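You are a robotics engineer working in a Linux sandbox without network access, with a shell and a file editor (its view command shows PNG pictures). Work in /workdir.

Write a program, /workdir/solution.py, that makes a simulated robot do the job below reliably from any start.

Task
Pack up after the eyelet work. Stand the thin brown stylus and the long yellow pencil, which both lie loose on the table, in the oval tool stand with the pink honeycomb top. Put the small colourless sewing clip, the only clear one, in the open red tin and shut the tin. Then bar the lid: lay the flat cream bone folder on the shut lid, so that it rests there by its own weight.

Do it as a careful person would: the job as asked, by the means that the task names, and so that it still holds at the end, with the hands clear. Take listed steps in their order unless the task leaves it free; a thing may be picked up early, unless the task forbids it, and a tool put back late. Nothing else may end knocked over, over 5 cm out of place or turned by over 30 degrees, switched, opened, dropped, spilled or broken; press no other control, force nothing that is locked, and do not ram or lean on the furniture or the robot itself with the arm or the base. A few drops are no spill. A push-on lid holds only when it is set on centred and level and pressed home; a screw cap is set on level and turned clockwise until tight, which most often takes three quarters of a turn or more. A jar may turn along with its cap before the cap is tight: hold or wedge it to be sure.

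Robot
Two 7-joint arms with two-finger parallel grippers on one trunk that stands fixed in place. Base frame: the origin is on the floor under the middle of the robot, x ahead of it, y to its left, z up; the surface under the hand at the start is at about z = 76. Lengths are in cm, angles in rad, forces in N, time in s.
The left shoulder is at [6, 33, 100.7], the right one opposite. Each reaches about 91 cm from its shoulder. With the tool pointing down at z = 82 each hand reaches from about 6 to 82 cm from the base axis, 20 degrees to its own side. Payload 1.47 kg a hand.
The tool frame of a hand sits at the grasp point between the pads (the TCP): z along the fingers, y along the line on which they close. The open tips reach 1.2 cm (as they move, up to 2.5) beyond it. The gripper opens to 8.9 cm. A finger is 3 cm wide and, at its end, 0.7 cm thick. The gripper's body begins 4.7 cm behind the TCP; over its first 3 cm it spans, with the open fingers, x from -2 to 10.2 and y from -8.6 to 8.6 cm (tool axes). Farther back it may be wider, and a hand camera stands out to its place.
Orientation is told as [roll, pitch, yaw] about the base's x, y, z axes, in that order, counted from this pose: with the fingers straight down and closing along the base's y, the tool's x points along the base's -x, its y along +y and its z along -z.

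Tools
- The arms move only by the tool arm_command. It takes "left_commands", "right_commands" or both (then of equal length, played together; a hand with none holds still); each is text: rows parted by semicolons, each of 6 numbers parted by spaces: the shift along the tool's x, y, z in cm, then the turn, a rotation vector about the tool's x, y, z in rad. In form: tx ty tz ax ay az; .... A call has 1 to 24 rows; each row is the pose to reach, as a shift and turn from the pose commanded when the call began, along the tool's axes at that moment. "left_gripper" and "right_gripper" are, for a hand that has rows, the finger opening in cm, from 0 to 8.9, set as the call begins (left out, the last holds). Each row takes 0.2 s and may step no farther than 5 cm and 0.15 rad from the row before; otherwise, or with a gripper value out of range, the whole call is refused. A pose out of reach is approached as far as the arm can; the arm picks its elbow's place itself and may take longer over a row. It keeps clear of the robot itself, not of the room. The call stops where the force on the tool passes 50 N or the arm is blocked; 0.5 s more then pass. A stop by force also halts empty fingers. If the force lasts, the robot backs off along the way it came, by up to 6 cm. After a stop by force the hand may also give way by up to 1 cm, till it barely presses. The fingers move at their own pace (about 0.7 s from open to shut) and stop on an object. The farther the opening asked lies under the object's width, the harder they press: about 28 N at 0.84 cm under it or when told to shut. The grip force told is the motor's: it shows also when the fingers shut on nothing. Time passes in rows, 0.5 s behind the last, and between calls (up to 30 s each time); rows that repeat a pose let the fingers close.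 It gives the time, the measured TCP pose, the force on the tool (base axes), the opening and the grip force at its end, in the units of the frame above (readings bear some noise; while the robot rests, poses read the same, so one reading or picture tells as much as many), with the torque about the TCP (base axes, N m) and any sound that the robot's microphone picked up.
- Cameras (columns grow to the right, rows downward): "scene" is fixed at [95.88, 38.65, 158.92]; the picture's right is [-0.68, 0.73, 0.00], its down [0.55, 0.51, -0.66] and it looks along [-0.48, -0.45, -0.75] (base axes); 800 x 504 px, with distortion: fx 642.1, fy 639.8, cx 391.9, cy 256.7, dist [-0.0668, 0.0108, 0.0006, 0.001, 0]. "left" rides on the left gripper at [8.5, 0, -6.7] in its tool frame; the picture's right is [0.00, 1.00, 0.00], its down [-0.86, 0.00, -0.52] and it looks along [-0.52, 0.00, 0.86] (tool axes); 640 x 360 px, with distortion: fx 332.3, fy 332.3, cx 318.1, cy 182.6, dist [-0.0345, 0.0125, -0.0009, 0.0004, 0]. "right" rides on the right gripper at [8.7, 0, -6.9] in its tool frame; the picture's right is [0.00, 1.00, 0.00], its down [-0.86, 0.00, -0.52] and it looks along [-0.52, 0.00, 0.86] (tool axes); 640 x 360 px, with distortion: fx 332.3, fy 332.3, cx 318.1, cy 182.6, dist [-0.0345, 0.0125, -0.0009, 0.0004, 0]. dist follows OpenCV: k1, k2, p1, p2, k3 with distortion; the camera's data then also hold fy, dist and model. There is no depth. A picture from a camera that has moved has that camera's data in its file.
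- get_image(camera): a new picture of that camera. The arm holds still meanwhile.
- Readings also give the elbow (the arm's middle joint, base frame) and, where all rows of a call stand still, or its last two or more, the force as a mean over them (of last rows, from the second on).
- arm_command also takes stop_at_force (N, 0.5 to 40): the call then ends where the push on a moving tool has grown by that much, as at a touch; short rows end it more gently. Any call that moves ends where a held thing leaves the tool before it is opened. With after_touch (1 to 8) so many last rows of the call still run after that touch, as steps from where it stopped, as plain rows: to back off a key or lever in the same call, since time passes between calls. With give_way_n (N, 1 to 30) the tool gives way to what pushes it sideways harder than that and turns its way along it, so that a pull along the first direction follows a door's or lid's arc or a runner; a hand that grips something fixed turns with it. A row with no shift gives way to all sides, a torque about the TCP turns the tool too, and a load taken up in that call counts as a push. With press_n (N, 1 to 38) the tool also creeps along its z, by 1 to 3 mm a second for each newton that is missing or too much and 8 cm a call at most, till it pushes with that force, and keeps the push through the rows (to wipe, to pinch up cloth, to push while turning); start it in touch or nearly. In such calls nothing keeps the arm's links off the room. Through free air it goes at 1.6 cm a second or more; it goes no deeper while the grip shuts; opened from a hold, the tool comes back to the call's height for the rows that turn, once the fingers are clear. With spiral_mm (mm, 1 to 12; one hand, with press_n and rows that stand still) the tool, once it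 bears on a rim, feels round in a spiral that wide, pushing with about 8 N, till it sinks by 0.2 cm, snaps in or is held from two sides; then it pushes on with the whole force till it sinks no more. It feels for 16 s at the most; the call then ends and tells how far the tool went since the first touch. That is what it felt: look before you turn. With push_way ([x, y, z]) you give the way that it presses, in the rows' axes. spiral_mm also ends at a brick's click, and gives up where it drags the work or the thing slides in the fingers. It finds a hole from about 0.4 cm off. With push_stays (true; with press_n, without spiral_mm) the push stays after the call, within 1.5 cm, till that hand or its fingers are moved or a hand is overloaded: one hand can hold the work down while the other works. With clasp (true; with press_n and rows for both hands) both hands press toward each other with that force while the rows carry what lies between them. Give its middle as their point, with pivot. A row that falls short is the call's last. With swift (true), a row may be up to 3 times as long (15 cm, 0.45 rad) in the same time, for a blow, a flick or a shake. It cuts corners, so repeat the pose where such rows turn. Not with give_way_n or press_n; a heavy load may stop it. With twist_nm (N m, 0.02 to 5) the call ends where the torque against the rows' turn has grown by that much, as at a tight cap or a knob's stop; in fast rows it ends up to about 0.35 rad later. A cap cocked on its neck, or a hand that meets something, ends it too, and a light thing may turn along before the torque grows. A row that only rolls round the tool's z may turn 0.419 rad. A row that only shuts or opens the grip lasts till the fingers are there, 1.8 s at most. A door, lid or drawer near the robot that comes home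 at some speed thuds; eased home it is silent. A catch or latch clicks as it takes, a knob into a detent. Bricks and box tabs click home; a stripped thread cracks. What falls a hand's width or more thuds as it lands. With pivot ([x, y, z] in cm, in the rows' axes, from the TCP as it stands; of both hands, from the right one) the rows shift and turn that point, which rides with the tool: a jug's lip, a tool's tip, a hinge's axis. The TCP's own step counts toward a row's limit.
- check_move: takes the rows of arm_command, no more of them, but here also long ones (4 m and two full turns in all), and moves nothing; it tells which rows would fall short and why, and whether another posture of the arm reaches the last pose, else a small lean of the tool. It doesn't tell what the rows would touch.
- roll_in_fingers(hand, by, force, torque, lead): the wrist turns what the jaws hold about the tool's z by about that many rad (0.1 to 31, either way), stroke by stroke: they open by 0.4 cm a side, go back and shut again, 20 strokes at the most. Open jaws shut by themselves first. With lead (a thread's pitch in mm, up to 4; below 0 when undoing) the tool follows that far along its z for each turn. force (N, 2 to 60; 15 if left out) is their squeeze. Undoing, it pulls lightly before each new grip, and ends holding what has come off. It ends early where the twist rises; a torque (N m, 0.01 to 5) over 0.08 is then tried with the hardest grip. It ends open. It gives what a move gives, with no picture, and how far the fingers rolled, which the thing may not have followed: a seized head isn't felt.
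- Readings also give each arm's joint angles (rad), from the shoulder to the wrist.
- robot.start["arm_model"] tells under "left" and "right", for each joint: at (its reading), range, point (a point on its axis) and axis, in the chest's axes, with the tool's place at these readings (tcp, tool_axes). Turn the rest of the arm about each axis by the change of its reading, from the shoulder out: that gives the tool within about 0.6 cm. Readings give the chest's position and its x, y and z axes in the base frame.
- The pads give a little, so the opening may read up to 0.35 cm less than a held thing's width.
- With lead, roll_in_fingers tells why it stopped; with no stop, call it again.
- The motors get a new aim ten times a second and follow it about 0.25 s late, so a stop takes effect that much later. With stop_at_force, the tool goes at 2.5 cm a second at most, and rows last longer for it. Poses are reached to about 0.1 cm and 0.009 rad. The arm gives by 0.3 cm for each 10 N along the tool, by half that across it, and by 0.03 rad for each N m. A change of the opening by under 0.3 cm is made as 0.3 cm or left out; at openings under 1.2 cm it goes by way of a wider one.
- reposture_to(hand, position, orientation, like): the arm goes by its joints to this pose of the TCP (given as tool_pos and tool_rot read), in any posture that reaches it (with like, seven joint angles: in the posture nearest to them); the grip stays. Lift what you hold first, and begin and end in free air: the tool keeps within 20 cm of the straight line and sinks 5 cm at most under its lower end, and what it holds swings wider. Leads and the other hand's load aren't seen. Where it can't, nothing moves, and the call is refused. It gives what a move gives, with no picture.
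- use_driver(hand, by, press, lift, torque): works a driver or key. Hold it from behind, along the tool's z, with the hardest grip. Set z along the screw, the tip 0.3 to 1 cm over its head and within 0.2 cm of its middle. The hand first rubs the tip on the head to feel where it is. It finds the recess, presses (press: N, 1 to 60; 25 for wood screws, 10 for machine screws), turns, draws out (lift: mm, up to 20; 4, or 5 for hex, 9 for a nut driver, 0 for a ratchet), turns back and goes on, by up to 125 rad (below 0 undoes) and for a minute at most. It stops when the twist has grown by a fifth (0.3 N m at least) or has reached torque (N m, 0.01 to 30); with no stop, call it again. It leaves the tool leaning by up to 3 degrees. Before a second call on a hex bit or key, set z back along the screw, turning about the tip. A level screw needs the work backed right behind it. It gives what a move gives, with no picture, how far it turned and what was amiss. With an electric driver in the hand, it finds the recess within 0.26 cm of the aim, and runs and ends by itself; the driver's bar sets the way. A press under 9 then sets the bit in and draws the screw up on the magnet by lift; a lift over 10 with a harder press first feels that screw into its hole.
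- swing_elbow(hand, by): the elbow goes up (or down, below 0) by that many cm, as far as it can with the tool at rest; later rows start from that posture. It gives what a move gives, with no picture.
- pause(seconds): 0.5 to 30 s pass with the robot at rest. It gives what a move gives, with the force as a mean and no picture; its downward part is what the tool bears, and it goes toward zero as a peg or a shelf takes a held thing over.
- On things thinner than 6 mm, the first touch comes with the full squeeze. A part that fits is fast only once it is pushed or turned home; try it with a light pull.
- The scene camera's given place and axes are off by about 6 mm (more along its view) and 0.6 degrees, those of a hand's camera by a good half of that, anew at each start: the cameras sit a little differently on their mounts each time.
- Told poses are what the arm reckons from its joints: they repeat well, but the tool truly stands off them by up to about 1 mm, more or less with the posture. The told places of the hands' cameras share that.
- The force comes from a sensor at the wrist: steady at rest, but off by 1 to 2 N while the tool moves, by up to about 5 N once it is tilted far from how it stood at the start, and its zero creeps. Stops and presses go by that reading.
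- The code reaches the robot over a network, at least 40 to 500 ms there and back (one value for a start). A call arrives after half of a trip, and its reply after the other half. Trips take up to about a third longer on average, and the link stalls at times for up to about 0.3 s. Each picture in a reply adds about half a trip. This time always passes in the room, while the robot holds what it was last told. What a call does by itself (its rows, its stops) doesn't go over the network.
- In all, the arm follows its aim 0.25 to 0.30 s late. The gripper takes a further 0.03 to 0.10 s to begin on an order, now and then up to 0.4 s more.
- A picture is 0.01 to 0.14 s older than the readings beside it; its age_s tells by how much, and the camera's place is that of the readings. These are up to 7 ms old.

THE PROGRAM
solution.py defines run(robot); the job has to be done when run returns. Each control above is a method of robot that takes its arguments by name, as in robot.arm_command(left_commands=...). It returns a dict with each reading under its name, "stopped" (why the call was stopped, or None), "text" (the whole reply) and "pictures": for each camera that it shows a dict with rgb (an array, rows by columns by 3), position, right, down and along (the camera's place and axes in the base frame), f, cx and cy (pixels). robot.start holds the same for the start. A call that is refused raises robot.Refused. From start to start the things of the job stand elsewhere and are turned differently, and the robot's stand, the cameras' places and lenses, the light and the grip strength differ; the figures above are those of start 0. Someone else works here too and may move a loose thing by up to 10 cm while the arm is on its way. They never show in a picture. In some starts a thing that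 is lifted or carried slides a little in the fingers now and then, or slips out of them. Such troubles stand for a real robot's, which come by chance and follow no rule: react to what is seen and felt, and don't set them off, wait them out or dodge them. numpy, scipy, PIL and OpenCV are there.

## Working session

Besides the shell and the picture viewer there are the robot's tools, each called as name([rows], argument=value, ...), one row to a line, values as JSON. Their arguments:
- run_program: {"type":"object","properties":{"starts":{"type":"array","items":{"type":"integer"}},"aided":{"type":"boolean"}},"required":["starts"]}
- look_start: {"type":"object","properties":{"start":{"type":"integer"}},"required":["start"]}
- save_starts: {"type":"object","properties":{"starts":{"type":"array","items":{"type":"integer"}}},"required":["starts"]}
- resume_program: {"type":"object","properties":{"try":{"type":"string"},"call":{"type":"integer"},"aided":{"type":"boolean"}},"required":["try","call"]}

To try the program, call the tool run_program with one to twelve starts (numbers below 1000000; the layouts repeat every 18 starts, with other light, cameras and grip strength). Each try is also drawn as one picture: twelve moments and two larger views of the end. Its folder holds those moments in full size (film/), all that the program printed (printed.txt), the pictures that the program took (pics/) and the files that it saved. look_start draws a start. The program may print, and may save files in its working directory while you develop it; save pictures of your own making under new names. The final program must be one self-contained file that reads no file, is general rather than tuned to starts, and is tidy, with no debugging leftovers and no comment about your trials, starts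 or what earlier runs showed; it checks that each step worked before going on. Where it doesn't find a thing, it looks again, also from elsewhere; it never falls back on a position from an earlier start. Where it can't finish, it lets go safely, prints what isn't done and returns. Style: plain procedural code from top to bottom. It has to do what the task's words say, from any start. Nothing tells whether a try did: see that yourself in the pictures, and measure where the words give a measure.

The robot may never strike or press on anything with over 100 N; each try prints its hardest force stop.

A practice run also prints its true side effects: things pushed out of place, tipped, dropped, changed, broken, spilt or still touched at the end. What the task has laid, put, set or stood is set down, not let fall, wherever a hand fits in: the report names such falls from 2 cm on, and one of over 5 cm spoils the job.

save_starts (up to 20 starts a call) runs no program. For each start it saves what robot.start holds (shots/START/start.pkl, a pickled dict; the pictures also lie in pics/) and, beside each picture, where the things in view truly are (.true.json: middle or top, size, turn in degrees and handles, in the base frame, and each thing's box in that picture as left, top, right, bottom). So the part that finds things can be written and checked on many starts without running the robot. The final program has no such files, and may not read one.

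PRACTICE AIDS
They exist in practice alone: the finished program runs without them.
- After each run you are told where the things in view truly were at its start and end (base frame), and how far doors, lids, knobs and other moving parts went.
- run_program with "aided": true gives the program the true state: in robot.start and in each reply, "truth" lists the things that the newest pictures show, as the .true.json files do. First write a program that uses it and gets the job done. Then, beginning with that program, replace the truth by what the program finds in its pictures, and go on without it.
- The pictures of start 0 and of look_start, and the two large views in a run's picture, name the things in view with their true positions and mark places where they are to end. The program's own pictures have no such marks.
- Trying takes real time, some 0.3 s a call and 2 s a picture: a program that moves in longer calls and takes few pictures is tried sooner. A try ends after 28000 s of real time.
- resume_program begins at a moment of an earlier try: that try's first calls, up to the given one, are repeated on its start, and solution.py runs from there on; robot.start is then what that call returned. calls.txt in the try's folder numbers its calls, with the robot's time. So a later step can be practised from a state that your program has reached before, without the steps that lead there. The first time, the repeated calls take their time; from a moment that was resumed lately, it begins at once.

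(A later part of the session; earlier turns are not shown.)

run_program(starts=[180,181,182,183,184,185,186,187,188,189,190,191], aided=true)

```text
start 180: the program ran to its end; ended at 615 s after 274 calls; force stops 0; side effects: none; picture: runs/043_start180/film.png
truly, at the start (base frame, cm): pencil middle [42.5, -21.7, 76.4], turned -90.0 degrees; tool stand middle [60.0, -8.0, 77.7], turned -90.0 degrees; embossing stylus middle [41.0, -0.9, 76.3], turned -90.0 degrees; sewing clip middle [56.0, 22.0, 76.3], turned -90.0 degrees; eyelet tin middle [55.0, 10.0, 76.5], turned -90.0 degrees; tin lid middle [55.0, 15.4, 80.4], turned to 115.0 degrees (shut 0.0, open 115.0); bone folder middle [78.6, -16.1, 76.5], turned -174.0 degrees; eyelet middle [53.8, 10.0, 76.3], turned -53.0 degrees; eyelet middle [55.0, 12.2, 76.3], turned -53.0 degrees; eyelet middle [55.9, 11.1, 76.3], turned -53.0 degrees; eyelet middle [55.3, 7.8, 76.3], turned -53.0 degrees; eyelet middle [55.7, 8.9, 76.3], turned -53.0 degrees; clip jaw middle [56.0, 21.8, 76.6], turned to -0.0 degrees (shut 0.0, open 32.0)
truly, at the end (base frame, cm): pencil middle [60.0, -10.7, 83.9], turned 163.0 degrees; tool stand middle [60.0, -8.0, 77.7], turned -90.0 degrees; embossing stylus middle [60.3, -5.3, 82.8], turned -175.0 degrees; sewing clip middle [59.6, 6.8, 76.3], turned -85.0 degrees; eyelet tin middle [55.6, 10.7, 76.5], turned -98.0 degrees; tin lid middle [56.3, 16.0, 80.4], turned to 115.0 degrees (shut 0.0, open 115.0); bone folder middle [78.6, -16.1, 76.5], turned -174.0 degrees; eyelet middle [58.5, 12.6, 76.3], turned -65.0 degrees; eyelet middle [58.4, 11.5, 76.3], turned -70.0 degrees; eyelet middle [58.2, 10.3, 76.3], turned -74.0 degrees; eyelet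 middle [58.0, 9.2, 76.3], turned -64.0 degrees; eyelet middle [57.9, 8.1, 76.3], turned -75.0 degrees
truly, parts that move: tin lid turns from 0 (shut) to 115 (open) degrees: 115 at the start, 115 to 115 on the way, 115 at the end; clip jaw turns from 0 (shut) to 32 (open) degrees: -0 at the start, -0 to 2 on the way, -0 at the end; clip jaw turns from 0 (shut) to 32 (open) degrees: -0 at the start, -0 to -0 on the way, -0 at the end; tag end turns from 0 (shut) to 80 (open) degrees: 0 at the start, 0 to 0 on the way, -0 at the end; clip jaw turns from 0 (shut) to 32 (open) degrees: 2 at the start, 2 to 2 on the way, 2 at the end; booklet cover turns from 0 (shut) to 178 (open) degrees: -0 at the start, -0 to -0 on the way, -0 at the end; clip jaw turns from 0 (shut) to 32 (open) degrees: -0 at the start, -0 to -0 on the way, -0 at the end; clip jaw turns from 0 (shut) to 32 (open) degrees: -0 at the start, -0 to -0 on the way, -0 at the end
Trouble: the fingers have lost the stylus
Trouble: the fingers have lost the clip
Trouble: the fingers have lost the clip
Trouble: the fingers have lost the clip
Trouble: the fingers have lost the clip
Trouble: the fingers have lost the clip
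Trouble: the fingers have lost the clip
Trouble: the fingers have lost the clip
Trouble: the fingers have lost the clip
Trouble: the fingers have lost the clip
Trouble: the fingers have lost the clip
Not done: put the clip in the tin
Not done: shut the tin
Not done: lay the folder on the lid

start 181: the program ran to its end; ended at 601 s after 268 calls; force stops 0; side effects: none; picture: runs/043_start181/film.png
truly, at the start (base frame, cm): pencil middle [32.5, -16.8, 76.4], turned -90.0 degrees; tool stand middle [50.0, -3.0, 77.7], turned -90.0 degrees; embossing stylus middle [31.0, 4.1, 76.3], turned -90.0 degrees; sewing clip middle [46.0, 27.0, 76.3], turned -90.0 degrees; eyelet tin middle [45.0, 15.0, 76.5], turned -90.0 degrees; tin lid middle [45.0, 20.4, 80.4], turned to 115.0 degrees (shut 0.0, open 115.0); bone folder middle [68.6, -11.1, 76.5], turned -174.0 degrees; clip jaw middle [46.0, 26.8, 76.6], turned to -0.0 degrees (shut 0.0, open 32.0); eyelet middle [45.0, 17.2, 76.3], turned -53.0 degrees; eyelet middle [45.9, 16.1, 76.3], turned -53.0 degrees; eyelet middle [43.8, 15.0, 76.3], turned -53.0 degrees; plain gift tag middle [58.3, 41.5, 76.0], turned 121.0 degrees; eyelet middle [45.7, 13.9, 76.3], turned -53.0 degrees; eyelet middle [45.3, 12.8, 76.3], turned -53.0 degrees; tag end middle [60.6, 42.9, 76.0], turned to 0.0 degrees (shut 0.0, open 80.0); pear card middle [67.5, -16.8, 77.6], turned 23.0 degrees
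truly, at the end (base frame, cm): pencil middle [49.5, -5.8, 83.9], turned 4.0 degrees; tool stand middle [50.0, -3.0, 77.7], turned -90.0 degrees; embossing stylus middle [49.3, -0.3, 82.9], turned -162.0 degrees; eyelet tin middle [45.0, 15.0, 76.5], turned -90.0 degrees; tin lid middle [45.0, 15.0, 77.2], turned to 1.3 degrees (shut 0.0, open 115.0); bone folder middle [45.1, 14.9, 77.6], turned 180.0 degrees; rubber stamp middle [60.0, -51.0, 79.2], turned -80.0 degrees; title card middle [60.0, -63.0, 76.0], turned -94.0 degrees; offcut card middle [67.9, -22.1, 76.0], turned 19.0 degrees; eraser middle [71.0, -47.0, 76.6], turned -20.0 degrees; pear card middle [67.5, -16.8, 77.6], turned 22.0 degrees
truly, parts that move: tin lid turns from 0 (shut) to 115 (open) degrees: 115 at the start, 0.2 to 115 on the way, 1.3 at the end; clip jaw turns from 0 (shut) to 32 (open) degrees: -0 at the start, -0 to 2 on the way, -0 at the end; tag end turns from 0 (shut) to 80 (open) degrees: 0 at the start, 0 to 0 on the way, 0 at the end; tag end turns from 0 (shut) to 80 (open) degrees: 0 at the start, 0 to 0 on the way, 0 at the end; tag end turns from 0 (shut) to 80 (open) degrees: 0 at the start, 0 to 0 on the way, 0 at the end; clip jaw turns from 0 (shut) to 32 (open) degrees: -0 at the start, -0 to -0 on the way, -0 at the end; clip jaw turns from 0 (shut) to 32 (open) degrees: 2 at the start, 2 to 2 on the way, 2 at the end; booklet cover turns from 0 (shut) to 178 (open) degrees: -0 at the start, -0 to -0 on the way, -0 at the end
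Trouble: the fingers have lost the pencil
Trouble: the fingers have lost the clip
Trouble: the fingers have lost the folder
Trouble: the fingers didn't get the folder squarely
Trouble: the fingers have lost the folder

start 182: the program ran to its end; ended at 624 s after 258 calls; force stops 0; side effects: none; picture: runs/043_start182/film.png
truly, at the start (base frame, cm): pencil middle [37.5, -16.8, 76.4], turned -90.0 degrees; tool stand middle [55.0, -3.0, 77.7], turned -90.0 degrees; embossing stylus middle [36.0, 4.1, 76.3], turned -90.0 degrees; sewing clip middle [51.0, 27.0, 76.3], turned -90.0 degrees; eyelet tin middle [50.0, 15.0, 76.5], turned -90.0 degrees; tin lid middle [50.0, 20.4, 80.4], turned to 115.0 degrees (shut 0.0, open 115.0); bone folder middle [73.6, -11.1, 76.5], turned -174.0 degrees; clip jaw middle [51.0, 26.8, 76.6], turned to -0.0 degrees (shut 0.0, open 32.0); eyelet middle [50.0, 17.2, 76.3], turned -53.0 degrees; eyelet middle [48.8, 15.0, 76.3], turned -53.0 degrees; eyelet middle [50.9, 16.1, 76.3], turned -53.0 degrees; eyelet middle [50.7, 13.9, 76.3], turned -53.0 degrees; eyelet middle [50.3, 12.8, 76.3], turned -53.0 degrees; plain gift tag middle [63.3, 41.5, 76.0], turned 121.0 degrees; tag end middle [65.6, 42.9, 76.0], turned to 0.0 degrees (shut 0.0, open 80.0)
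truly, at the end (base frame, cm): pencil middle [55.1, -5.7, 83.9], turned 173.0 degrees; tool stand middle [55.0, -3.0, 77.7], turned -90.0 degrees; embossing stylus middle [54.3, -0.3, 82.9], turned -162.0 degrees; eyelet tin middle [50.2, 14.8, 76.5], turned -90.0 degrees; tin lid middle [50.2, 14.8, 77.2], turned to 1.1 degrees (shut 0.0, open 115.0); bone folder middle [50.2, 14.9, 77.6], turned -135.0 degrees; rubber stamp middle [65.0, -51.0, 79.2], turned -80.0 degrees
truly, parts that move: tin lid turns from 0 (shut) to 115 (open) degrees: 115 at the start, 0.5 to 115 on the way, 1.1 at the end; clip jaw turns from 0 (shut) to 32 (open) degrees: -0 at the start, -0 to 2 on the way, -0 at the end; tag end turns from 0 (shut) to 80 (open) degrees: 0 at the start, 0 to 0 on the way, -0 at the end; clip jaw turns from 0 (shut) to 32 (open) degrees: -0 at the start, -0 to -0 on the way, -0 at the end; clip jaw turns from 0 (shut) to 32 (open) degrees: 2 at the start, 2 to 2 on the way, 2 at the end; booklet cover turns from 0 (shut) to 178 (open) degrees: -0 at the start, -0 to -0 on the way, -0 at the end; clip jaw turns from 0 (shut) to 32 (open) degrees: -0 at the start, -0 to -0 on the way, -0 at the end; clip jaw turns from 0 (shut) to 32 (open) degrees: -0 at the start, -0 to -0 on the way, -0 at the end
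Trouble: the fingers have lost the stylus
Trouble: the fingers have lost the clip
Trouble: the fingers have lost the folder
Trouble: the fingers have lost the folder
Trouble: stopped in row 3 (left hand): the held thing left the tool; t

start 183: the program ran to its end; ended at 515 s after 257 calls; force stops 0; side effects: none; picture: runs/043_start183/film.png
truly, at the start (base frame, cm): pencil middle [32.5, -31.8, 76.4], turned -90.0 degrees; tool stand middle [50.0, -18.0, 77.7], turned -90.0 degrees; embossing stylus middle [31.0, -10.9, 76.3], turned -90.0 degrees; sewing clip middle [46.0, 12.0, 76.3], turned -90.0 degrees; eyelet tin middle [45.0, 0.0, 76.5], turned -90.0 degrees; tin lid middle [45.0, 5.4, 80.4], turned to 115.0 degrees (shut 0.0, open 115.0); bone folder middle [68.6, -26.1, 76.5], turned -174.0 degrees; eyelet middle [45.3, -2.2, 76.3], turned -53.0 degrees; eyelet middle [45.7, -1.1, 76.3], turned -53.0 degrees; eyelet middle [43.8, 0.0, 76.3], turned -53.0 degrees; clip jaw middle [46.0, 11.8, 76.6], turned to -0.0 degrees (shut 0.0, open 32.0); eyelet middle [45.9, 1.1, 76.3], turned -53.0 degrees; eyelet middle [45.0, 2.2, 76.3], turned -53.0 degrees; pear card middle [67.5, -31.8, 77.6], turned 23.0 degrees; glue bottle middle [70.1, -8.6, 78.2], turned 146.0 degrees; clip jaw middle [66.9, -4.8, 76.8], turned to 2.0 degrees (shut 0.0, open 32.0)
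truly, at the end (base frame, cm): pencil middle [50.1, -20.8, 83.9], turned 139.0 degrees; tool stand middle [50.0, -18.0, 77.7], turned -90.0 degrees; embossing stylus middle [49.4, -15.3, 82.9], turned 154.0 degrees; sewing clip middle [44.1, -2.6, 76.7], turned -136.0 degrees; eyelet tin middle [45.3, -0.6, 76.5], turned -90.0 degrees; tin lid middle [45.3, -0.6, 77.2], turned to 0.9 degrees (shut 0.0, open 115.0); bone folder middle [45.4, -0.5, 77.6], turned -135.0 degrees; plain gift tag middle [58.3, 26.5, 76.0], turned 121.0 degrees; pear card middle [67.5, -31.6, 77.5], turned 23.0 degrees; offcut card middle [67.9, -37.1, 76.0], turned 19.0 degrees; clip jaw middle [44.0, -2.7, 77.0], turned to -0.0 degrees (shut 0.0, open 32.0); rubber stamp middle [60.0, -66.0, 79.2], turned -80.0 degrees; eyelet middle [45.6, -2.8, 76.3], turned -53.0 degrees; ruler middle [71.6, -42.1, 76.2], turned -33.0 degrees; eyelet middle [45.3, 1.6, 76.3], turned -53.0 degrees; eyelet middle [46.0, -1.7, 76.3], turned -53.0 degrees
truly, parts that move: tin lid turns from 0 (shut) to 115 (open) degrees: 115 at the start, 0.1 to 115 on the way, 0.9 at the end; clip jaw turns from 0 (shut) to 32 (open) degrees: -0 at the start, -0 to -0 on the way, -0 at the end; clip jaw turns from 0 (shut) to 32 (open) degrees: 2 at the start, 2 to 2 on the way, 2 at the end; clip jaw turns from 0 (shut) to 32 (open) degrees: -0 at the start, -0 to 2 on the way, -0 at the end; tag end turns from 0 (shut) to 80 (open) degrees: 0 at the start, 0 to 0 on the way, 0 at the end; tag end turns from 0 (shut) to 80 (open) degrees: 0 at the start, 0 to 0 on the way, 0 at the end; booklet cover turns from 0 (shut) to 178 (open) degrees: -0 at the start, -0 to -0 on the way, -0 at the end; clip jaw turns from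 0 (shut) to 32 (open) degrees: 2.1 at the start, 2.1 to 2.1 on the way, 2.1 at the end
Trouble: the fingers have lost the stylus
Trouble: the fingers have lost the clip
Trouble: the fingers have lost the folder

start 184: the program ran to its end; ended at 629 s after 265 calls; force stops 0; side effects: none; picture: runs/043_start184/film.png
truly, at the start (base frame, cm): pencil middle [37.5, -11.8, 76.4], turned -90.0 degrees; tool stand middle [55.0, 2.0, 77.7], turned -90.0 degrees; embossing stylus middle [36.0, 9.1, 76.3], turned -90.0 degrees; sewing clip middle [51.0, 32.0, 76.3], turned -90.0 degrees; eyelet tin middle [50.0, 20.0, 76.5], turned -90.0 degrees; tin lid middle [50.0, 25.4, 80.4], turned to 115.0 degrees (shut 0.0, open 115.0); bone folder middle [73.6, -6.1, 76.5], turned -174.0 degrees; eyelet middle [48.8, 20.0, 76.3], turned -53.0 degrees; eyelet middle [50.0, 22.2, 76.3], turned -53.0 degrees; eyelet middle [50.9, 21.1, 76.3], turned -53.0 degrees; clip jaw middle [51.0, 31.8, 76.6], turned to -0.0 degrees (shut 0.0, open 32.0); eyelet middle [50.7, 18.9, 76.3], turned -53.0 degrees; eyelet middle [50.3, 17.8, 76.3], turned -53.0 degrees; pear card middle [72.5, -11.8, 77.6], turned 23.0 degrees; offcut card middle [72.9, -17.1, 76.0], turned 19.0 degrees
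truly, at the end (base frame, cm): pencil middle [55.1, -0.9, 83.9], turned 88.0 degrees; tool stand middle [55.0, 2.0, 77.7], turned -90.0 degrees; embossing stylus middle [54.3, 4.7, 82.9], turned -157.0 degrees; eyelet tin middle [50.0, 19.6, 76.5], turned -90.0 degrees; tin lid middle [50.0, 19.6, 77.2], turned to 1.1 degrees (shut 0.0, open 115.0); bone folder middle [50.1, 19.6, 77.6], turned -180.0 degrees; rubber stamp middle [65.0, -46.0, 79.2], turned -80.0 degrees; plain gift tag middle [63.3, 46.5, 76.0], turned 121.0 degrees; tag end middle [65.6, 47.9, 76.0], turned to 0.0 degrees (shut 0.0, open 80.0); plain gift tag middle [66.0, 56.2, 76.0], turned 38.0 degrees; title card middle [65.0, -58.0, 76.0], turned -94.0 degrees; tag end middle [67.6, 54.1, 76.0], turned to 0.0 degrees (shut 0.0, open 80.0)
truly, parts that move: tin lid turns from 0 (shut) to 115 (open) degrees: 115 at the start, 0.1 to 115 on the way, 1.1 at the end; clip jaw turns from 0 (shut) to 32 (open) degrees: -0 at the start, -0 to 2 on the way, -0 at the end; clip jaw turns from 0 (shut) to 32 (open) degrees: -0 at the start, -0 to -0 on the way, -0 at the end; clip jaw turns from 0 (shut) to 32 (open) degrees: 2 at the start, 2 to 2 on the way, 2 at the end; tag end turns from 0 (shut) to 80 (open) degrees: 0 at the start, 0 to 0 on the way, -0 at the end; booklet cover turns from 0 (shut) to 178 (open) degrees: -0 at the start, -0 to -0 on the way, -0 at the end; pliers handle turns from 0 (shut) to 8 (open) degrees: -0 at the start, -0 to -0 on the way, -0 at the end; clip jaw turns from 0 (shut) to 32 (open) degrees: -0 at the start, -0 to -0 on the way, -0 at the end
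Trouble: the fingers have lost the pencil
Trouble: the fingers have lost the clip
Trouble: the fingers have lost the folder
Trouble: the fingers have lost the folder

start 185: the program ran to its end; ended at 480 s after 224 calls; force stops 0; side effects: none; picture: runs/043_start185/film.png
truly, at the start (base frame, cm): pencil middle [42.5, -11.7, 76.4], turned -90.0 degrees; tool stand middle [60.0, 2.0, 77.7], turned -90.0 degrees; embossing stylus middle [41.0, 9.1, 76.3], turned -90.0 degrees; sewing clip middle [56.0, 32.0, 76.3], turned -90.0 degrees; eyelet tin middle [55.0, 20.0, 76.5], turned -90.0 degrees; tin lid middle [55.0, 25.4, 80.4], turned to 115.0 degrees (shut 0.0, open 115.0); bone folder middle [78.6, -6.1, 76.5], turned -174.0 degrees; clip jaw middle [56.0, 31.8, 76.6], turned to -0.0 degrees (shut 0.0, open 32.0); eyelet middle [55.0, 22.2, 76.3], turned -53.0 degrees; eyelet middle [53.8, 20.0, 76.3], turned -53.0 degrees; eyelet middle [55.9, 21.1, 76.3], turned -53.0 degrees; eyelet middle [55.7, 18.9, 76.3], turned -53.0 degrees; eyelet middle [55.3, 17.8, 76.3], turned -53.0 degrees; plain gift tag middle [68.2, 46.5, 76.0], turned 121.0 degrees; tag end middle [70.6, 47.9, 76.0], turned to 0.0 degrees (shut 0.0, open 80.0)
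truly, at the end (base frame, cm): pencil middle [60.2, -0.9, 83.9], turned 176.0 degrees; tool stand middle [60.0, 2.0, 77.7], turned -90.0 degrees; embossing stylus middle [59.3, 4.7, 82.9], turned -174.0 degrees; eyelet tin middle [55.0, 19.9, 76.5], turned -90.0 degrees; tin lid middle [55.0, 19.9, 77.2], turned to 1.0 degrees (shut 0.0, open 115.0); bone folder middle [55.0, 19.9, 77.6], turned 180.0 degrees; plain gift tag middle [68.2, 46.5, 76.0], turned 121.0 degrees; rubber stamp middle [70.0, -46.0, 79.2], turned -80.0 degrees; tag end middle [70.6, 47.9, 76.0], turned to 0.0 degrees (shut 0.0, open 80.0)
truly, parts that move: tin lid turns from 0 (shut) to 115 (open) degrees: 115 at the start, 0.2 to 115 on the way, 1 at the end; clip jaw turns from 0 (shut) to 32 (open) degrees: -0 at the start, -0 to 2 on the way, -0 at the end; tag end turns from 0 (shut) to 80 (open) degrees: 0 at the start, 0 to 0 on the way, 0 at the end; clip jaw turns from 0 (shut) to 32 (open) degrees: -0 at the start, -0 to -0 on the way, -0 at the end; clip jaw turns from 0 (shut) to 32 (open) degrees: 2 at the start, 2 to 2.2 on the way, 2.2 at the end; booklet cover turns from 0 (shut) to 178 (open) degrees: -0 at the start, -0 to -0 on the way, -0 at the end; clip jaw turns from 0 (shut) to 32 (open) degrees: 2.1 at the start, 2.1 to 2.1 on the way, 2.1 at the end; clip jaw turns from 0 (shut) to 32 (open) degrees: -0 at the start, -0 to -0 on the way, -0 at the end
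Trouble: the fingers have lost the stylus
Trouble: the fingers have lost the clip
Trouble: the fingers have lost the folder

start 186: the program ran to its end; ended at 902 s after 491 calls; force stops 0; side effects: none; picture: runs/043_start186/film.png
truly, at the start (base frame, cm): pencil middle [37.5, -21.8, 76.4], turned -90.0 degrees; tool stand middle [55.0, -8.0, 77.7], turned -90.0 degrees; embossing stylus middle [36.0, -0.9, 76.3], turned -90.0 degrees; sewing clip middle [51.0, 22.0, 76.3], turned -90.0 degrees; eyelet tin middle [50.0, 10.0, 76.5], turned -90.0 degrees; tin lid middle [50.0, 15.4, 80.4], turned to 115.0 degrees (shut 0.0, open 115.0); bone folder middle [73.6, -16.1, 76.5], turned -174.0 degrees; clip jaw middle [51.0, 21.8, 76.6], turned to -0.0 degrees (shut 0.0, open 32.0); eyelet middle [50.0, 12.2, 76.3], turned -53.0 degrees; eyelet middle [48.8, 10.0, 76.3], turned -53.0 degrees; eyelet middle [50.9, 11.1, 76.3], turned -53.0 degrees; eyelet middle [50.7, 8.9, 76.3], turned -53.0 degrees; eyelet middle [50.3, 7.8, 76.3], turned -53.0 degrees; plain gift tag middle [63.3, 36.5, 76.0], turned 121.0 degrees; tag end middle [65.6, 37.9, 76.0], turned to 0.0 degrees (shut 0.0, open 80.0); clip jaw middle [71.9, 5.2, 76.8], turned to 2.0 degrees (shut 0.0, open 32.0)
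truly, at the end (base frame, cm): pencil middle [54.8, -10.9, 83.9], turned 166.0 degrees; tool stand middle [55.0, -8.0, 77.7], turned -90.0 degrees; embossing stylus middle [54.3, -5.4, 82.9], turned -169.0 degrees; sewing clip middle [52.4, 8.6, 76.6], turned 90.0 degrees; eyelet tin middle [50.0, 10.0, 76.5], turned -90.0 degrees; tin lid middle [50.0, 15.4, 80.4], turned to 115.0 degrees (shut 0.0, open 115.0); bone folder middle [73.6, -16.1, 76.5], turned -174.0 degrees; eyelet middle [50.0, 12.2, 76.3], turned -53.0 degrees; eyelet middle [48.8, 10.0, 76.3], turned -53.0 degrees; eyelet middle [50.9, 11.1, 76.3], turned -53.0 degrees; eyelet middle [50.7, 8.9, 76.3], turned -53.0 degrees; eyelet middle [50.3, 7.8, 76.3], turned -53.0 degrees; rubber stamp middle [65.0, -56.0, 79.2], turned -80.0 degrees; clip jaw middle [52.4, 8.8, 76.3], turned to -0.0 degrees (shut 0.0, open 32.0)
truly, parts that move: tin lid turns from 0 (shut) to 115 (open) degrees: 115 at the start, 115 to 115 on the way, 115 at the end; clip jaw turns from 0 (shut) to 32 (open) degrees: -0 at the start, -0 to -0 on the way, -0 at the end; tag end turns from 0 (shut) to 80 (open) degrees: 0 at the start, 0 to 0 on the way, -0 at the end; clip jaw turns from 0 (shut) to 32 (open) degrees: 2 at the start, 2 to 2 on the way, 2 at the end; clip jaw turns from 0 (shut) to 32 (open) degrees: -0 at the start, -0 to 2 on the way, -0 at the end; tag end turns from 0 (shut) to 80 (open) degrees: 0 at the start, 0 to 0 on the way, 0 at the end; tag end turns from 0 (shut) to 80 (open) degrees: 0 at the start, 0 to 0 on the way, 0 at the end; booklet cover turns from 0 (shut) to 178 (open) degrees: -0 at the start, -0 to -0 on the way, -0 at the end
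Trouble: the fingers have lost the stylus
Trouble: the fingers have lost the clip
Trouble: the clip wasn't found
Trouble: the clip wasn't found
Trouble: the clip wasn't found
Trouble: the clip wasn't found
Trouble: the clip wasn't found
Trouble: the clip wasn't found
Trouble: the clip wasn't found
Trouble: the clip wasn't found
Not done: put the clip in the tin
Not done: shut the tin
Not done: lay the folder on the lid

start 187: the program ran to its end; ended at 435 s after 213 calls; force stops 0; side effects: none; picture: runs/043_start187/film.png
truly, at the start (base frame, cm): pencil middle [37.5, -26.8, 76.4], turned -90.0 degrees; tool stand middle [55.0, -13.0, 77.7], turned -90.0 degrees; embossing stylus middle [36.0, -5.9, 76.3], turned -90.0 degrees; sewing clip middle [51.0, 17.0, 76.3], turned -90.0 degrees; eyelet tin middle [50.0, 5.0, 76.5], turned -90.0 degrees; tin lid middle [50.0, 10.4, 80.4], turned to 115.0 degrees (shut 0.0, open 115.0); bone folder middle [73.6, -21.1, 76.5], turned -174.0 degrees; pear card middle [72.5, -26.8, 77.6], turned 23.0 degrees; offcut card middle [72.9, -32.1, 76.0], turned 19.0 degrees; ruler middle [76.6, -37.1, 76.2], turned -33.0 degrees; punch pliers middle [81.3, -29.7, 77.5], turned 22.0 degrees; clip jaw middle [51.0, 16.8, 76.6], turned to -0.0 degrees (shut 0.0, open 32.0); eyelet middle [50.0, 7.2, 76.3], turned -53.0 degrees; eyelet middle [48.8, 5.0, 76.3], turned -53.0 degrees; pliers handle middle [81.6, -34.1, 77.4], turned to -0.0 degrees (shut 0.0, open 8.0); eyelet middle [50.9, 6.1, 76.3], turned -53.0 degrees
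truly, at the end (base frame, cm): pencil middle [55.1, -15.8, 83.9], turned 158.0 degrees; tool stand middle [55.0, -13.0, 77.7], turned -90.0 degrees; embossing stylus middle [54.3, -10.2, 82.9], turned 169.0 degrees; eyelet tin middle [50.0, 4.9, 76.5], turned -90.0 degrees; tin lid middle [50.0, 4.9, 77.2], turned to 0.9 degrees (shut 0.0, open 115.0); bone folder middle [49.8, 4.9, 77.6], turned -135.0 degrees; plain gift tag middle [63.3, 31.5, 76.0], turned 121.0 degrees; tag end middle [65.6, 32.9, 76.0], turned to 0.0 degrees (shut 0.0, open 80.0); plain gift tag middle [66.0, 41.2, 76.0], turned 38.0 degrees; tag end middle [67.6, 39.1, 76.0], turned to 0.0 degrees (shut 0.0, open 80.0); rubber stamp middle [65.0, -61.0, 79.2], turned -80.0 degrees
truly, parts that move: tin lid turns from 0 (shut) to 115 (open) degrees: 115 at the start, 0.5 to 115 on the way, 0.9 at the end; clip jaw turns from 0 (shut) to 32 (open) degrees: -0 at the start, -0 to 2 on the way, -0 at the end; pliers handle turns from 0 (shut) to 8 (open) degrees: -0 at the start, -0 to -0 on the way, -0 at the end; tag end turns from 0 (shut) to 80 (open) degrees: 0 at the start, 0 to 0 on the way, 0 at the end; tag end turns from 0 (shut) to 80 (open) degrees: 0 at the start, 0 to 0 on the way, 0 at the end; clip jaw turns from 0 (shut) to 32 (open) degrees: 2 at the start, 2 to 2.2 on the way, 2.2 at the end; booklet cover turns from 0 (shut) to 178 (open) degrees: -0 at the start, -0 to -0 on the way, -0 at the end; clip jaw turns from 0 (shut) to 32 (open) degrees: 2.1 at the start, 2.1 to 2.1 on the way, 2.1 at the end
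Trouble: the fingers have lost the clip
Trouble: the fingers have lost the folder
Trouble: the fingers have lost the folder

start 188: the program ran to its end; ended at 546 s after 273 calls; force stops 0; side effects: bone folder was dropped, not set down; picture: runs/043_start188/film.png
truly, at the start (base frame, cm): pencil middle [32.5, -21.7, 76.4], turned -90.0 degrees; tool stand middle [50.0, -8.0, 77.7], turned -90.0 degrees; embossing stylus middle [31.0, -0.9, 76.3], turned -90.0 degrees; sewing clip middle [46.0, 22.0, 76.3], turned -90.0 degrees; eyelet tin middle [45.0, 10.0, 76.5], turned -90.0 degrees; tin lid middle [45.0, 15.4, 80.4], turned to 115.0 degrees (shut 0.0, open 115.0); bone folder middle [68.6, -16.1, 76.5], turned -174.0 degrees; clip jaw middle [46.0, 21.8, 76.6], turned to -0.0 degrees (shut 0.0, open 32.0); eyelet middle [45.0, 12.2, 76.3], turned -53.0 degrees; eyelet middle [45.9, 11.1, 76.3], turned -53.0 degrees; eyelet middle [43.8, 10.0, 76.3], turned -53.0 degrees; eyelet middle [45.7, 8.9, 76.3], turned -53.0 degrees; eyelet middle [45.3, 7.8, 76.3], turned -53.0 degrees; plain gift tag middle [58.2, 36.5, 76.0], turned 121.0 degrees; tag end middle [60.6, 37.9, 76.0], turned to 0.0 degrees (shut 0.0, open 80.0); clip jaw middle [66.9, 5.2, 76.8], turned to 2.0 degrees (shut 0.0, open 32.0)
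truly, at the end (base frame, cm): pencil middle [49.9, -10.8, 83.9], turned 175.0 degrees; tool stand middle [50.0, -8.0, 77.7], turned -90.0 degrees; embossing stylus middle [49.2, -5.2, 82.9], turned 180.0 degrees; eyelet tin middle [45.1, 9.7, 76.5], turned -91.0 degrees; tin lid middle [45.1, 9.7, 77.2], turned to 0.8 degrees (shut 0.0, open 115.0); bone folder middle [45.0, 9.7, 77.6], turned 180.0 degrees; plain gift tag middle [58.2, 36.5, 76.0], turned 121.0 degrees; tag end middle [60.6, 37.9, 76.0], turned to 0.0 degrees (shut 0.0, open 80.0); plain gift tag middle [61.0, 46.2, 76.0], turned 38.0 degrees; tag end middle [62.6, 44.1, 76.0], turned to 0.0 degrees (shut 0.0, open 80.0); rubber stamp middle [60.0, -56.0, 79.2], turned -80.0 degrees; album page middle [62.5, 56.5, 76.0], turned -73.0 degrees; offcut card middle [67.9, -27.1, 76.0], turned 19.0 degrees; pear card middle [67.5, -21.8, 77.6], turned 23.0 degrees; garden photo middle [70.5, 38.5, 76.0], turned -109.0 degrees; ruler middle [71.6, -32.1, 76.2], turned -33.0 degrees
truly, parts that move: tin lid turns from 0 (shut) to 115 (open) degrees: 115 at the start, 0.5 to 115 on the way, 0.8 at the end; clip jaw turns from 0 (shut) to 32 (open) degrees: -0 at the start, -0 to -0 on the way, -0 at the end; tag end turns from 0 (shut) to 80 (open) degrees: 0 at the start, 0 to 0 on the way, 0 at the end; clip jaw turns from 0 (shut) to 32 (open) degrees: 2 at the start, 2 to 2 on the way, 2 at the end; clip jaw turns from 0 (shut) to 32 (open) degrees: -0 at the start, -0 to 2 on the way, -0 at the end; tag end turns from 0 (shut) to 80 (open) degrees: 0 at the start, 0 to 0 on the way, 0 at the end; tag end turns from 0 (shut) to 80 (open) degrees: 0 at the start, 0 to 0 on the way, 0 at the end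; booklet cover turns from 0 (shut) to 178 (open) degrees: -0 at the start, -0 to -0 on the way, -0 at the end
Trouble: the fingers have lost the stylus
Trouble: the fingers have lost the clip
Trouble: the fingers have lost the clip
Trouble: the fingers have lost the folder

start 189: the program ran to its end; ended at 431 s after 220 calls; force stops 0; side effects: none; picture: runs/043_start189/film.png
truly, at the start (base frame, cm): pencil middle [32.5, -16.8, 76.4], turned -90.0 degrees; tool stand middle [50.0, -3.0, 77.7], turned -90.0 degrees; embossing stylus middle [31.0, 4.1, 76.3], turned -90.0 degrees; sewing clip middle [46.0, 27.0, 76.3], turned -90.0 degrees; eyelet tin middle [45.0, 15.0, 76.5], turned -90.0 degrees; tin lid middle [45.0, 20.4, 80.4], turned to 115.0 degrees (shut 0.0, open 115.0); bone folder middle [68.6, -11.1, 76.5], turned -174.0 degrees; clip jaw middle [46.0, 26.8, 76.6], turned to -0.0 degrees (shut 0.0, open 32.0); eyelet middle [45.0, 17.2, 76.3], turned -53.0 degrees; eyelet middle [43.8, 15.0, 76.3], turned -53.0 degrees; eyelet middle [45.9, 16.1, 76.3], turned -53.0 degrees; eyelet middle [45.7, 13.9, 76.3], turned -53.0 degrees; eyelet middle [45.3, 12.8, 76.3], turned -53.0 degrees; pear card middle [67.5, -16.8, 77.6], turned 23.0 degrees; glue bottle middle [70.1, 6.4, 78.2], turned 146.0 degrees; clip jaw middle [66.9, 10.2, 76.8], turned to 2.0 degrees (shut 0.0, open 32.0)
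truly, at the end (base frame, cm): pencil middle [50.0, -5.9, 83.9], turned 176.0 degrees; tool stand middle [50.0, -3.0, 77.7], turned -90.0 degrees; embossing stylus middle [49.3, -0.4, 82.9], turned -159.0 degrees; eyelet tin middle [45.0, 14.9, 76.5], turned -90.0 degrees; tin lid middle [45.0, 14.9, 77.2], turned to 0.7 degrees (shut 0.0, open 115.0); bone folder middle [45.1, 14.8, 77.5], turned -177.0 degrees; plain gift tag middle [58.3, 41.5, 76.0], turned 121.0 degrees; rubber stamp middle [60.0, -51.0, 79.2], turned -80.0 degrees; garden photo middle [70.5, 43.5, 76.0], turned -109.0 degrees; eraser middle [71.0, -47.0, 76.6], turned -20.0 degrees; pear card middle [67.5, -16.8, 77.6], turned 23.0 degrees
truly, parts that move: tin lid turns from 0 (shut) to 115 (open) degrees: 115 at the start, 0.5 to 115 on the way, 0.7 at the end; clip jaw turns from 0 (shut) to 32 (open) degrees: -0 at the start, -0 to -0 on the way, -0 at the end; clip jaw turns from 0 (shut) to 32 (open) degrees: 2 at the start, 2 to 2 on the way, 2 at the end; clip jaw turns from 0 (shut) to 32 (open) degrees: -0 at the start, -0 to 2 on the way, -0 at the end; tag end turns from 0 (shut) to 80 (open) degrees: 0 at the start, 0 to 0 on the way, -0 at the end; booklet cover turns from 0 (shut) to 178 (open) degrees: -0 at the start, -0 to -0 on the way, -0 at the end; pliers handle turns from 0 (shut) to 8 (open) degrees: -0 at the start, -0 to -0 on the way, -0 at the end; clip jaw turns from 0 (shut) to 32 (open) degrees: -0 at the start, -0 to -0 on the way, -0 at the end
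Trouble: the fingers have lost the pencil
Trouble: the fingers have lost the clip
Trouble: the fingers have lost the folder

start 190: the program ran to its end; ended at 607 s after 270 calls; force stops 0; side effects: none; picture: runs/043_start190/film.png
truly, at the start (base frame, cm): pencil middle [47.5, -16.7, 76.4], turned -90.0 degrees; tool stand middle [65.0, -3.0, 77.7], turned -90.0 degrees; embossing stylus middle [46.0, 4.1, 76.3], turned -90.0 degrees; sewing clip middle [61.0, 27.0, 76.3], turned -90.0 degrees; eyelet tin middle [60.0, 15.0, 76.5], turned -90.0 degrees; tin lid middle [60.0, 20.4, 80.4], turned to 115.0 degrees (shut 0.0, open 115.0); bone folder middle [83.6, -11.1, 76.5], turned -174.0 degrees; eyelet middle [58.8, 15.0, 76.3], turned -53.0 degrees; eyelet middle [60.0, 17.2, 76.3], turned -53.0 degrees; clip jaw middle [61.0, 26.8, 76.6], turned to -0.0 degrees (shut 0.0, open 32.0); eyelet middle [60.9, 16.1, 76.3], turned -53.0 degrees; eyelet middle [60.7, 13.9, 76.3], turned -53.0 degrees; eyelet middle [60.3, 12.8, 76.3], turned -53.0 degrees
truly, at the end (base frame, cm): pencil middle [65.2, -5.8, 83.9], turned 162.0 degrees; tool stand middle [65.0, -3.0, 77.7], turned -90.0 degrees; embossing stylus middle [65.3, -0.2, 82.8], turned 27.0 degrees; eyelet tin middle [59.9, 14.6, 76.5], turned -91.0 degrees; tin lid middle [59.9, 14.6, 77.2], turned to 0.6 degrees (shut 0.0, open 115.0); bone folder middle [59.9, 14.5, 77.5], turned 180.0 degrees
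truly, parts that move: tin lid turns from 0 (shut) to 115 (open) degrees: 115 at the start, 0.6 to 115 on the way, 0.6 at the end; clip jaw turns from 0 (shut) to 32 (open) degrees: -0 at the start, -0 to 12.8 on the way, -0 at the end; clip jaw turns from 0 (shut) to 32 (open) degrees: -0 at the start, -0 to -0 on the way, -0 at the end; clip jaw turns from 0 (shut) to 32 (open) degrees: 2 at the start, 2 to 2 on the way, 2 at the end; booklet cover turns from 0 (shut) to 178 (open) degrees: -0 at the start, -0 to -0 on the way, -0 at the end; tag end turns from 0 (shut) to 80 (open) degrees: 0 at the start, 0 to 0 on the way, -0 at the end; clip jaw turns from 0 (shut) to 32 (open) degrees: -0 at the start, -0 to -0 on the way, -0 at the end; clip jaw turns from 0 (shut) to 32 (open) degrees: -0 at the start, -0 to -0 on the way, -0 at the end
Trouble: the fingers have lost the stylus
Trouble: the fingers have lost the clip
Trouble: the fingers have lost the folder
Trouble: the fingers have lost the folder
Trouble: stopped in row 1 (left hand): the held thing left the tool; t

start 191: the program ran to its end; ended at 491 s after 236 calls; force stops 0; side effects: none; picture: runs/043_start191/film.png
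truly, at the start (base frame, cm): pencil middle [37.5, -21.8, 76.4], turned -90.0 degrees; tool stand middle [55.0, -8.0, 77.7], turned -90.0 degrees; embossing stylus middle [36.0, -0.9, 76.3], turned -90.0 degrees; sewing clip middle [51.0, 22.0, 76.3], turned -90.0 degrees; eyelet tin middle [50.0, 10.0, 76.5], turned -90.0 degrees; tin lid middle [50.0, 15.4, 80.4], turned to 115.0 degrees (shut 0.0, open 115.0); bone folder middle [73.6, -16.1, 76.5], turned -174.0 degrees; clip jaw middle [51.0, 21.8, 76.6], turned to -0.0 degrees (shut 0.0, open 32.0); eyelet middle [50.0, 12.2, 76.3], turned -53.0 degrees; eyelet middle [50.9, 11.1, 76.3], turned -53.0 degrees; eyelet middle [48.8, 10.0, 76.3], turned -53.0 degrees; eyelet middle [50.7, 8.9, 76.3], turned -53.0 degrees; eyelet middle [50.3, 7.8, 76.3], turned -53.0 degrees; plain gift tag middle [63.3, 36.5, 76.0], turned 121.0 degrees; tag end middle [65.6, 37.9, 76.0], turned to 0.0 degrees (shut 0.0, open 80.0); tag end middle [67.6, 44.1, 76.0], turned to 0.0 degrees (shut 0.0, open 80.0)
truly, at the end (base frame, cm): pencil middle [55.0, -10.8, 83.9], turned 165.0 degrees; tool stand middle [55.0, -8.0, 77.7], turned -90.0 degrees; embossing stylus middle [54.3, -5.4, 82.9], turned 17.0 degrees; eyelet tin middle [49.9, 9.6, 76.5], turned -90.0 degrees; tin lid middle [49.9, 9.6, 77.2], turned to 1.0 degrees (shut 0.0, open 115.0); bone folder middle [49.9, 9.5, 77.6], turned 180.0 degrees; rubber stamp middle [65.0, -56.0, 79.2], turned -80.0 degrees
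truly, parts that move: tin lid turns from 0 (shut) to 115 (open) degrees: 115 at the start, 0.1 to 115 on the way, 1 at the end; clip jaw turns from 0 (shut) to 32 (open) degrees: -0 at the start, -0 to 2 on the way, -0 at the end; tag end turns from 0 (shut) to 80 (open) degrees: 0 at the start, 0 to 0 on the way, 0 at the end; tag end turns from 0 (shut) to 80 (open) degrees: 0 at the start, 0 to 0 on the way, 0 at the end; clip jaw turns from 0 (shut) to 32 (open) degrees: -0 at the start, -0 to -0 on the way, -0 at the end; tag end turns from 0 (shut) to 80 (open) degrees: 0 at the start, 0 to 0 on the way, -0 at the end; clip jaw turns from 0 (shut) to 32 (open) degrees: 2 at the start, 2 to 2 on the way, 2 at the end; booklet cover turns from 0 (shut) to 178 (open) degrees: -0 at the start, -0 to -0 on the way, -0 at the end
Trouble: the fingers have lost the stylus
Trouble: the fingers have lost the clip
Trouble: the fingers have lost the folder
```

```bash
cd /workdir && grep -n "INJECTED DROP clip" runs/043_start180/log.txt; n=$(grep -n "INJECTED DROP clip" runs/043_start180/log.txt | cut -d: -f1); sed -n "$n,+75p" runs/043_start180/log.txt | cut -c1-230 | grep -v "look/travel\|park"
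```

```text
306:INJECTED DROP clip [59.29  7.78 85.67  1.44  0.02  0.15]
INJECTED DROP clip [59.29  7.78 85.67  1.44  0.02  0.15]
  MOVED sewing clip [59.2, 7.4, 83.3] -98.0 -> [59.3, 7.7, 76.3] -97.0 0
   389.3 put_clip/follow/travel/move/command l 1 [59.3   7.77 85.69  1.44  0.02  0.15] w 2.01 F [-0.3, -0.1, 0.2]   
   390.7 put_clip/follow/travel/move/command l 1 [59.3   7.77 85.69  1.44  0.02  0.15] w 0.0 F [-0.3, -0.2, 0.3]   
Trouble: the fingers have lost the clip
  PIC p33_clip_in_tin-find-close_look-look offset [-0.31 -0.11  0.21] real 589
     match ('open tin', array([54.93, 10.03,  1.54]), 1.26)
     fit_rim (array([54.95, 10.04,  1.57]), 0.35)
     recognise ('open tin', array([54.95, 10.04,  1.57]), ([55.0, 10.0, 76.5], -90.0, 0))
     clip_at_tin ((array([-2.24, -3.92,  0.26]), np.False_), ([59.3, 7.7, 76.3], -97.0, 0))
  PIC p34_put_clip-find-close_look-look offset [-0.31 -0.11  0.21] real 593
     match ('open tin', array([54.93, 10.02,  1.54]), 1.26)
     fit_rim (array([54.95, 10.04,  1.57]), 0.35)
     recognise ('open tin', array([54.95, 10.04,  1.57]), ([55.0, 10.0, 76.5], -90.0, 0))
     free_spot [-1.52 -2.16  0.  ]
     clip_at_tin ((array([-2.24, -3.92,  0.26]), np.False_), ([59.3, 7.7, 76.3], -97.0, 0))
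     plan ('left', (0, 3.141592653589793, 0.15), array([57.11,  8.52,  1.57]))
   405.7 put_clip/pinch/travel/move/command l 11 [58.98  7.57 89.82 -1.31  0.04 -0.15] w 2.24 F [-0.3, 0.1, 0.1]   
   409.0 put_clip/pinch/travel/move/command l 3 [58.96  7.55 83.46 -1.31  0.04 -0.14] w 2.24 F [-0.6, -0.1, 0.2]   
   411.0 put_clip/pinch/lower/move/command l 1 [58.85  7.42 80.52 -1.31  0.03 -0.15] w 2.24 F [-0.2, -0.3, 0.3]   
   412.9 put_clip/pinch/lower/move/command l 7 [58.95  7.6  79.73 -1.3   0.04 -0.14] w 2.24 F [-0.1, -0.2, 0.8] stopped in row  
     lower 0.21
   415.1 put_clip/pinch/move/command l 6 [58.91  7.57 81.23 -1.3   0.04 -0.14] w 0.0 F [-0.3, -0.1, 0.1]   
Trouble: the fingers have lost the clip
  PIC p35_clip_in_tin-find-close_look-look offset [-0.31 -0.11  0.21] real 615
     match ('open tin', array([55.14, 10.21,  1.48]), 1.23)
     fit_rim (array([55.13, 10.25,  1.5 ]), 0.34)
     recognise ('open tin', array([55.13, 10.25,  1.5 ]), ([55.2, 10.2, 76.5], -94.0, 0))
     clip_at_tin ((array([-2.32, -3.92,  0.  ]), np.False_), ([58.9, 7.6, 76.3], -90.0, 0))
  PIC p36_put_clip-find-close_look-look offset [-0.31 -0.11  0.21] real 619
     match ('open tin', array([55.15, 10.26,  1.49]), 1.18)
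     fit_rim (array([55.15, 10.22,  1.5 ]), 0.36)
     recognise ('open tin', array([55.15, 10.22,  1.5 ]), ([55.2, 10.2, 76.5], -94.0, 0))
     free_spot [-1.76  1.52  0.65]
     clip_at_tin ((array([-2.32, -3.92,  0.  ]), np.False_), ([58.9, 7.6, 76.3], -90.0, 0))
     plan ('left', (0, 3.141592653589793, 0.15), array([53.51,  8.56,  2.16]))
   427.0 put_clip/pinch/travel/move/command l 14 [58.92  7.32 89.87 -1.64 -0.01 -0.16] w 2.24 F [-0.2, 0.0, 0.0]   
   430.3 put_clip/pinch/travel/move/command l 3 [58.9   7.38 83.47 -1.64 -0.01 -0.15] w 2.24 F [-0.3, -0.3, 0.1]   
   432.3 put_clip/pinch/lower/move/command l 1 [58.88  7.29 80.55 -1.64 -0.01 -0.15] w 2.24 F [-0.4, -0.3, 0.2]   
   434.3 put_clip/pinch/lower/move/command l 7 [58.9   7.29 79.45 -1.64 -0.01 -0.15] w 2.24 F [-0.4, 0.0, 0.8] stopped in row  
     lower -0.07
  MOVED sewing clip [58.9, 7.6, 76.3] -90.0 -> [59.6, 7.8, 76.3] -85.0 0
   437.5 put_clip/pinch/move/command l 6 [58.89  7.35 80.94 -1.64 -0.   -0.15] w 0.0 F [-0.1, -0.4, 0.1]   
Trouble: the fingers have lost the clip
  PIC p37_clip_in_tin-find-close_look-look offset [-0.31 -0.11  0.21] real 647
     match ('open tin', array([55.38, 10.35,  1.46]), 1.27)
     fit_rim (array([55.41, 10.34,  1.48]), 0.47)
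     recognise ('open tin', array([55.41, 10.34,  1.48]), ([55.4, 10.3, 76.5], -95.0, 0))
     clip_at_tin ((array([-1.2 , -3.68,  1.57]), np.False_), ([59.6, 7.8, 76.3], -85.0, 0))
  PIC p38_put_clip-find-close_look-look offset [-0.31 -0.11  0.21] real 652
     match ('open tin', array([55.39, 10.31,  1.46]), 1.28)
     fit_rim (array([55.41, 10.31,  1.48]), 0.47)
     recognise ('open tin', array([55.41, 10.31,  1.48]), ([55.4, 10.3, 76.5], -95.0, 0))
     free_spot [0.   0.32 0.  ]
     clip_at_tin ((array([-1.2 , -3.68,  1.57]), np.False_), ([59.6, 7.8, 76.3], -85.0, 0))
     plan ('left', (0, 3.141592653589793, 0), array([55.09, 10.34,  1.48]))
   447.4 put_clip/pinch/travel/move/command l 2 [53.34 11.33 95.79 -0.44  0.4  -0.18] w 8.87 F [0.2, -0.2, -0.2]   
   449.6 put_clip/pinch/travel/move/command l 7 [58.95  8.79 95.82 -0.09  0.   -0.  ] w 2.28 F [-0.3, -0.2, 0.2]   
   455.4 put_clip/pinch/travel/move/command l 5 [58.95  8.81 83.34 -0.08  0.   -0.  ] w 2.28 F [-0.5, -0.1, 0.2]   
   457.4 put_clip/pinch/lower/move/command l 2 [58.97  8.85 80.3  -0.09 -0.    0.  ] w 2.28 F [-0.3, -0.2, 0.2]   
   459.1 put_clip/pinch/lower/move/command l 7 [58.98  8.76 79.55 -0.09 -0.    0.  ] w 2.28 F [-0.4, -0.2, 0.5] stopped in row  
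     lower 0.23
   461.5 put_clip/pinch/move/command l 6 [58.95  8.78 81.02 -0.09 -0.    0.  ] w 0.0 F [-0.3, -0.1, 0.1]   
Trouble: the fingers have lost the clip
```

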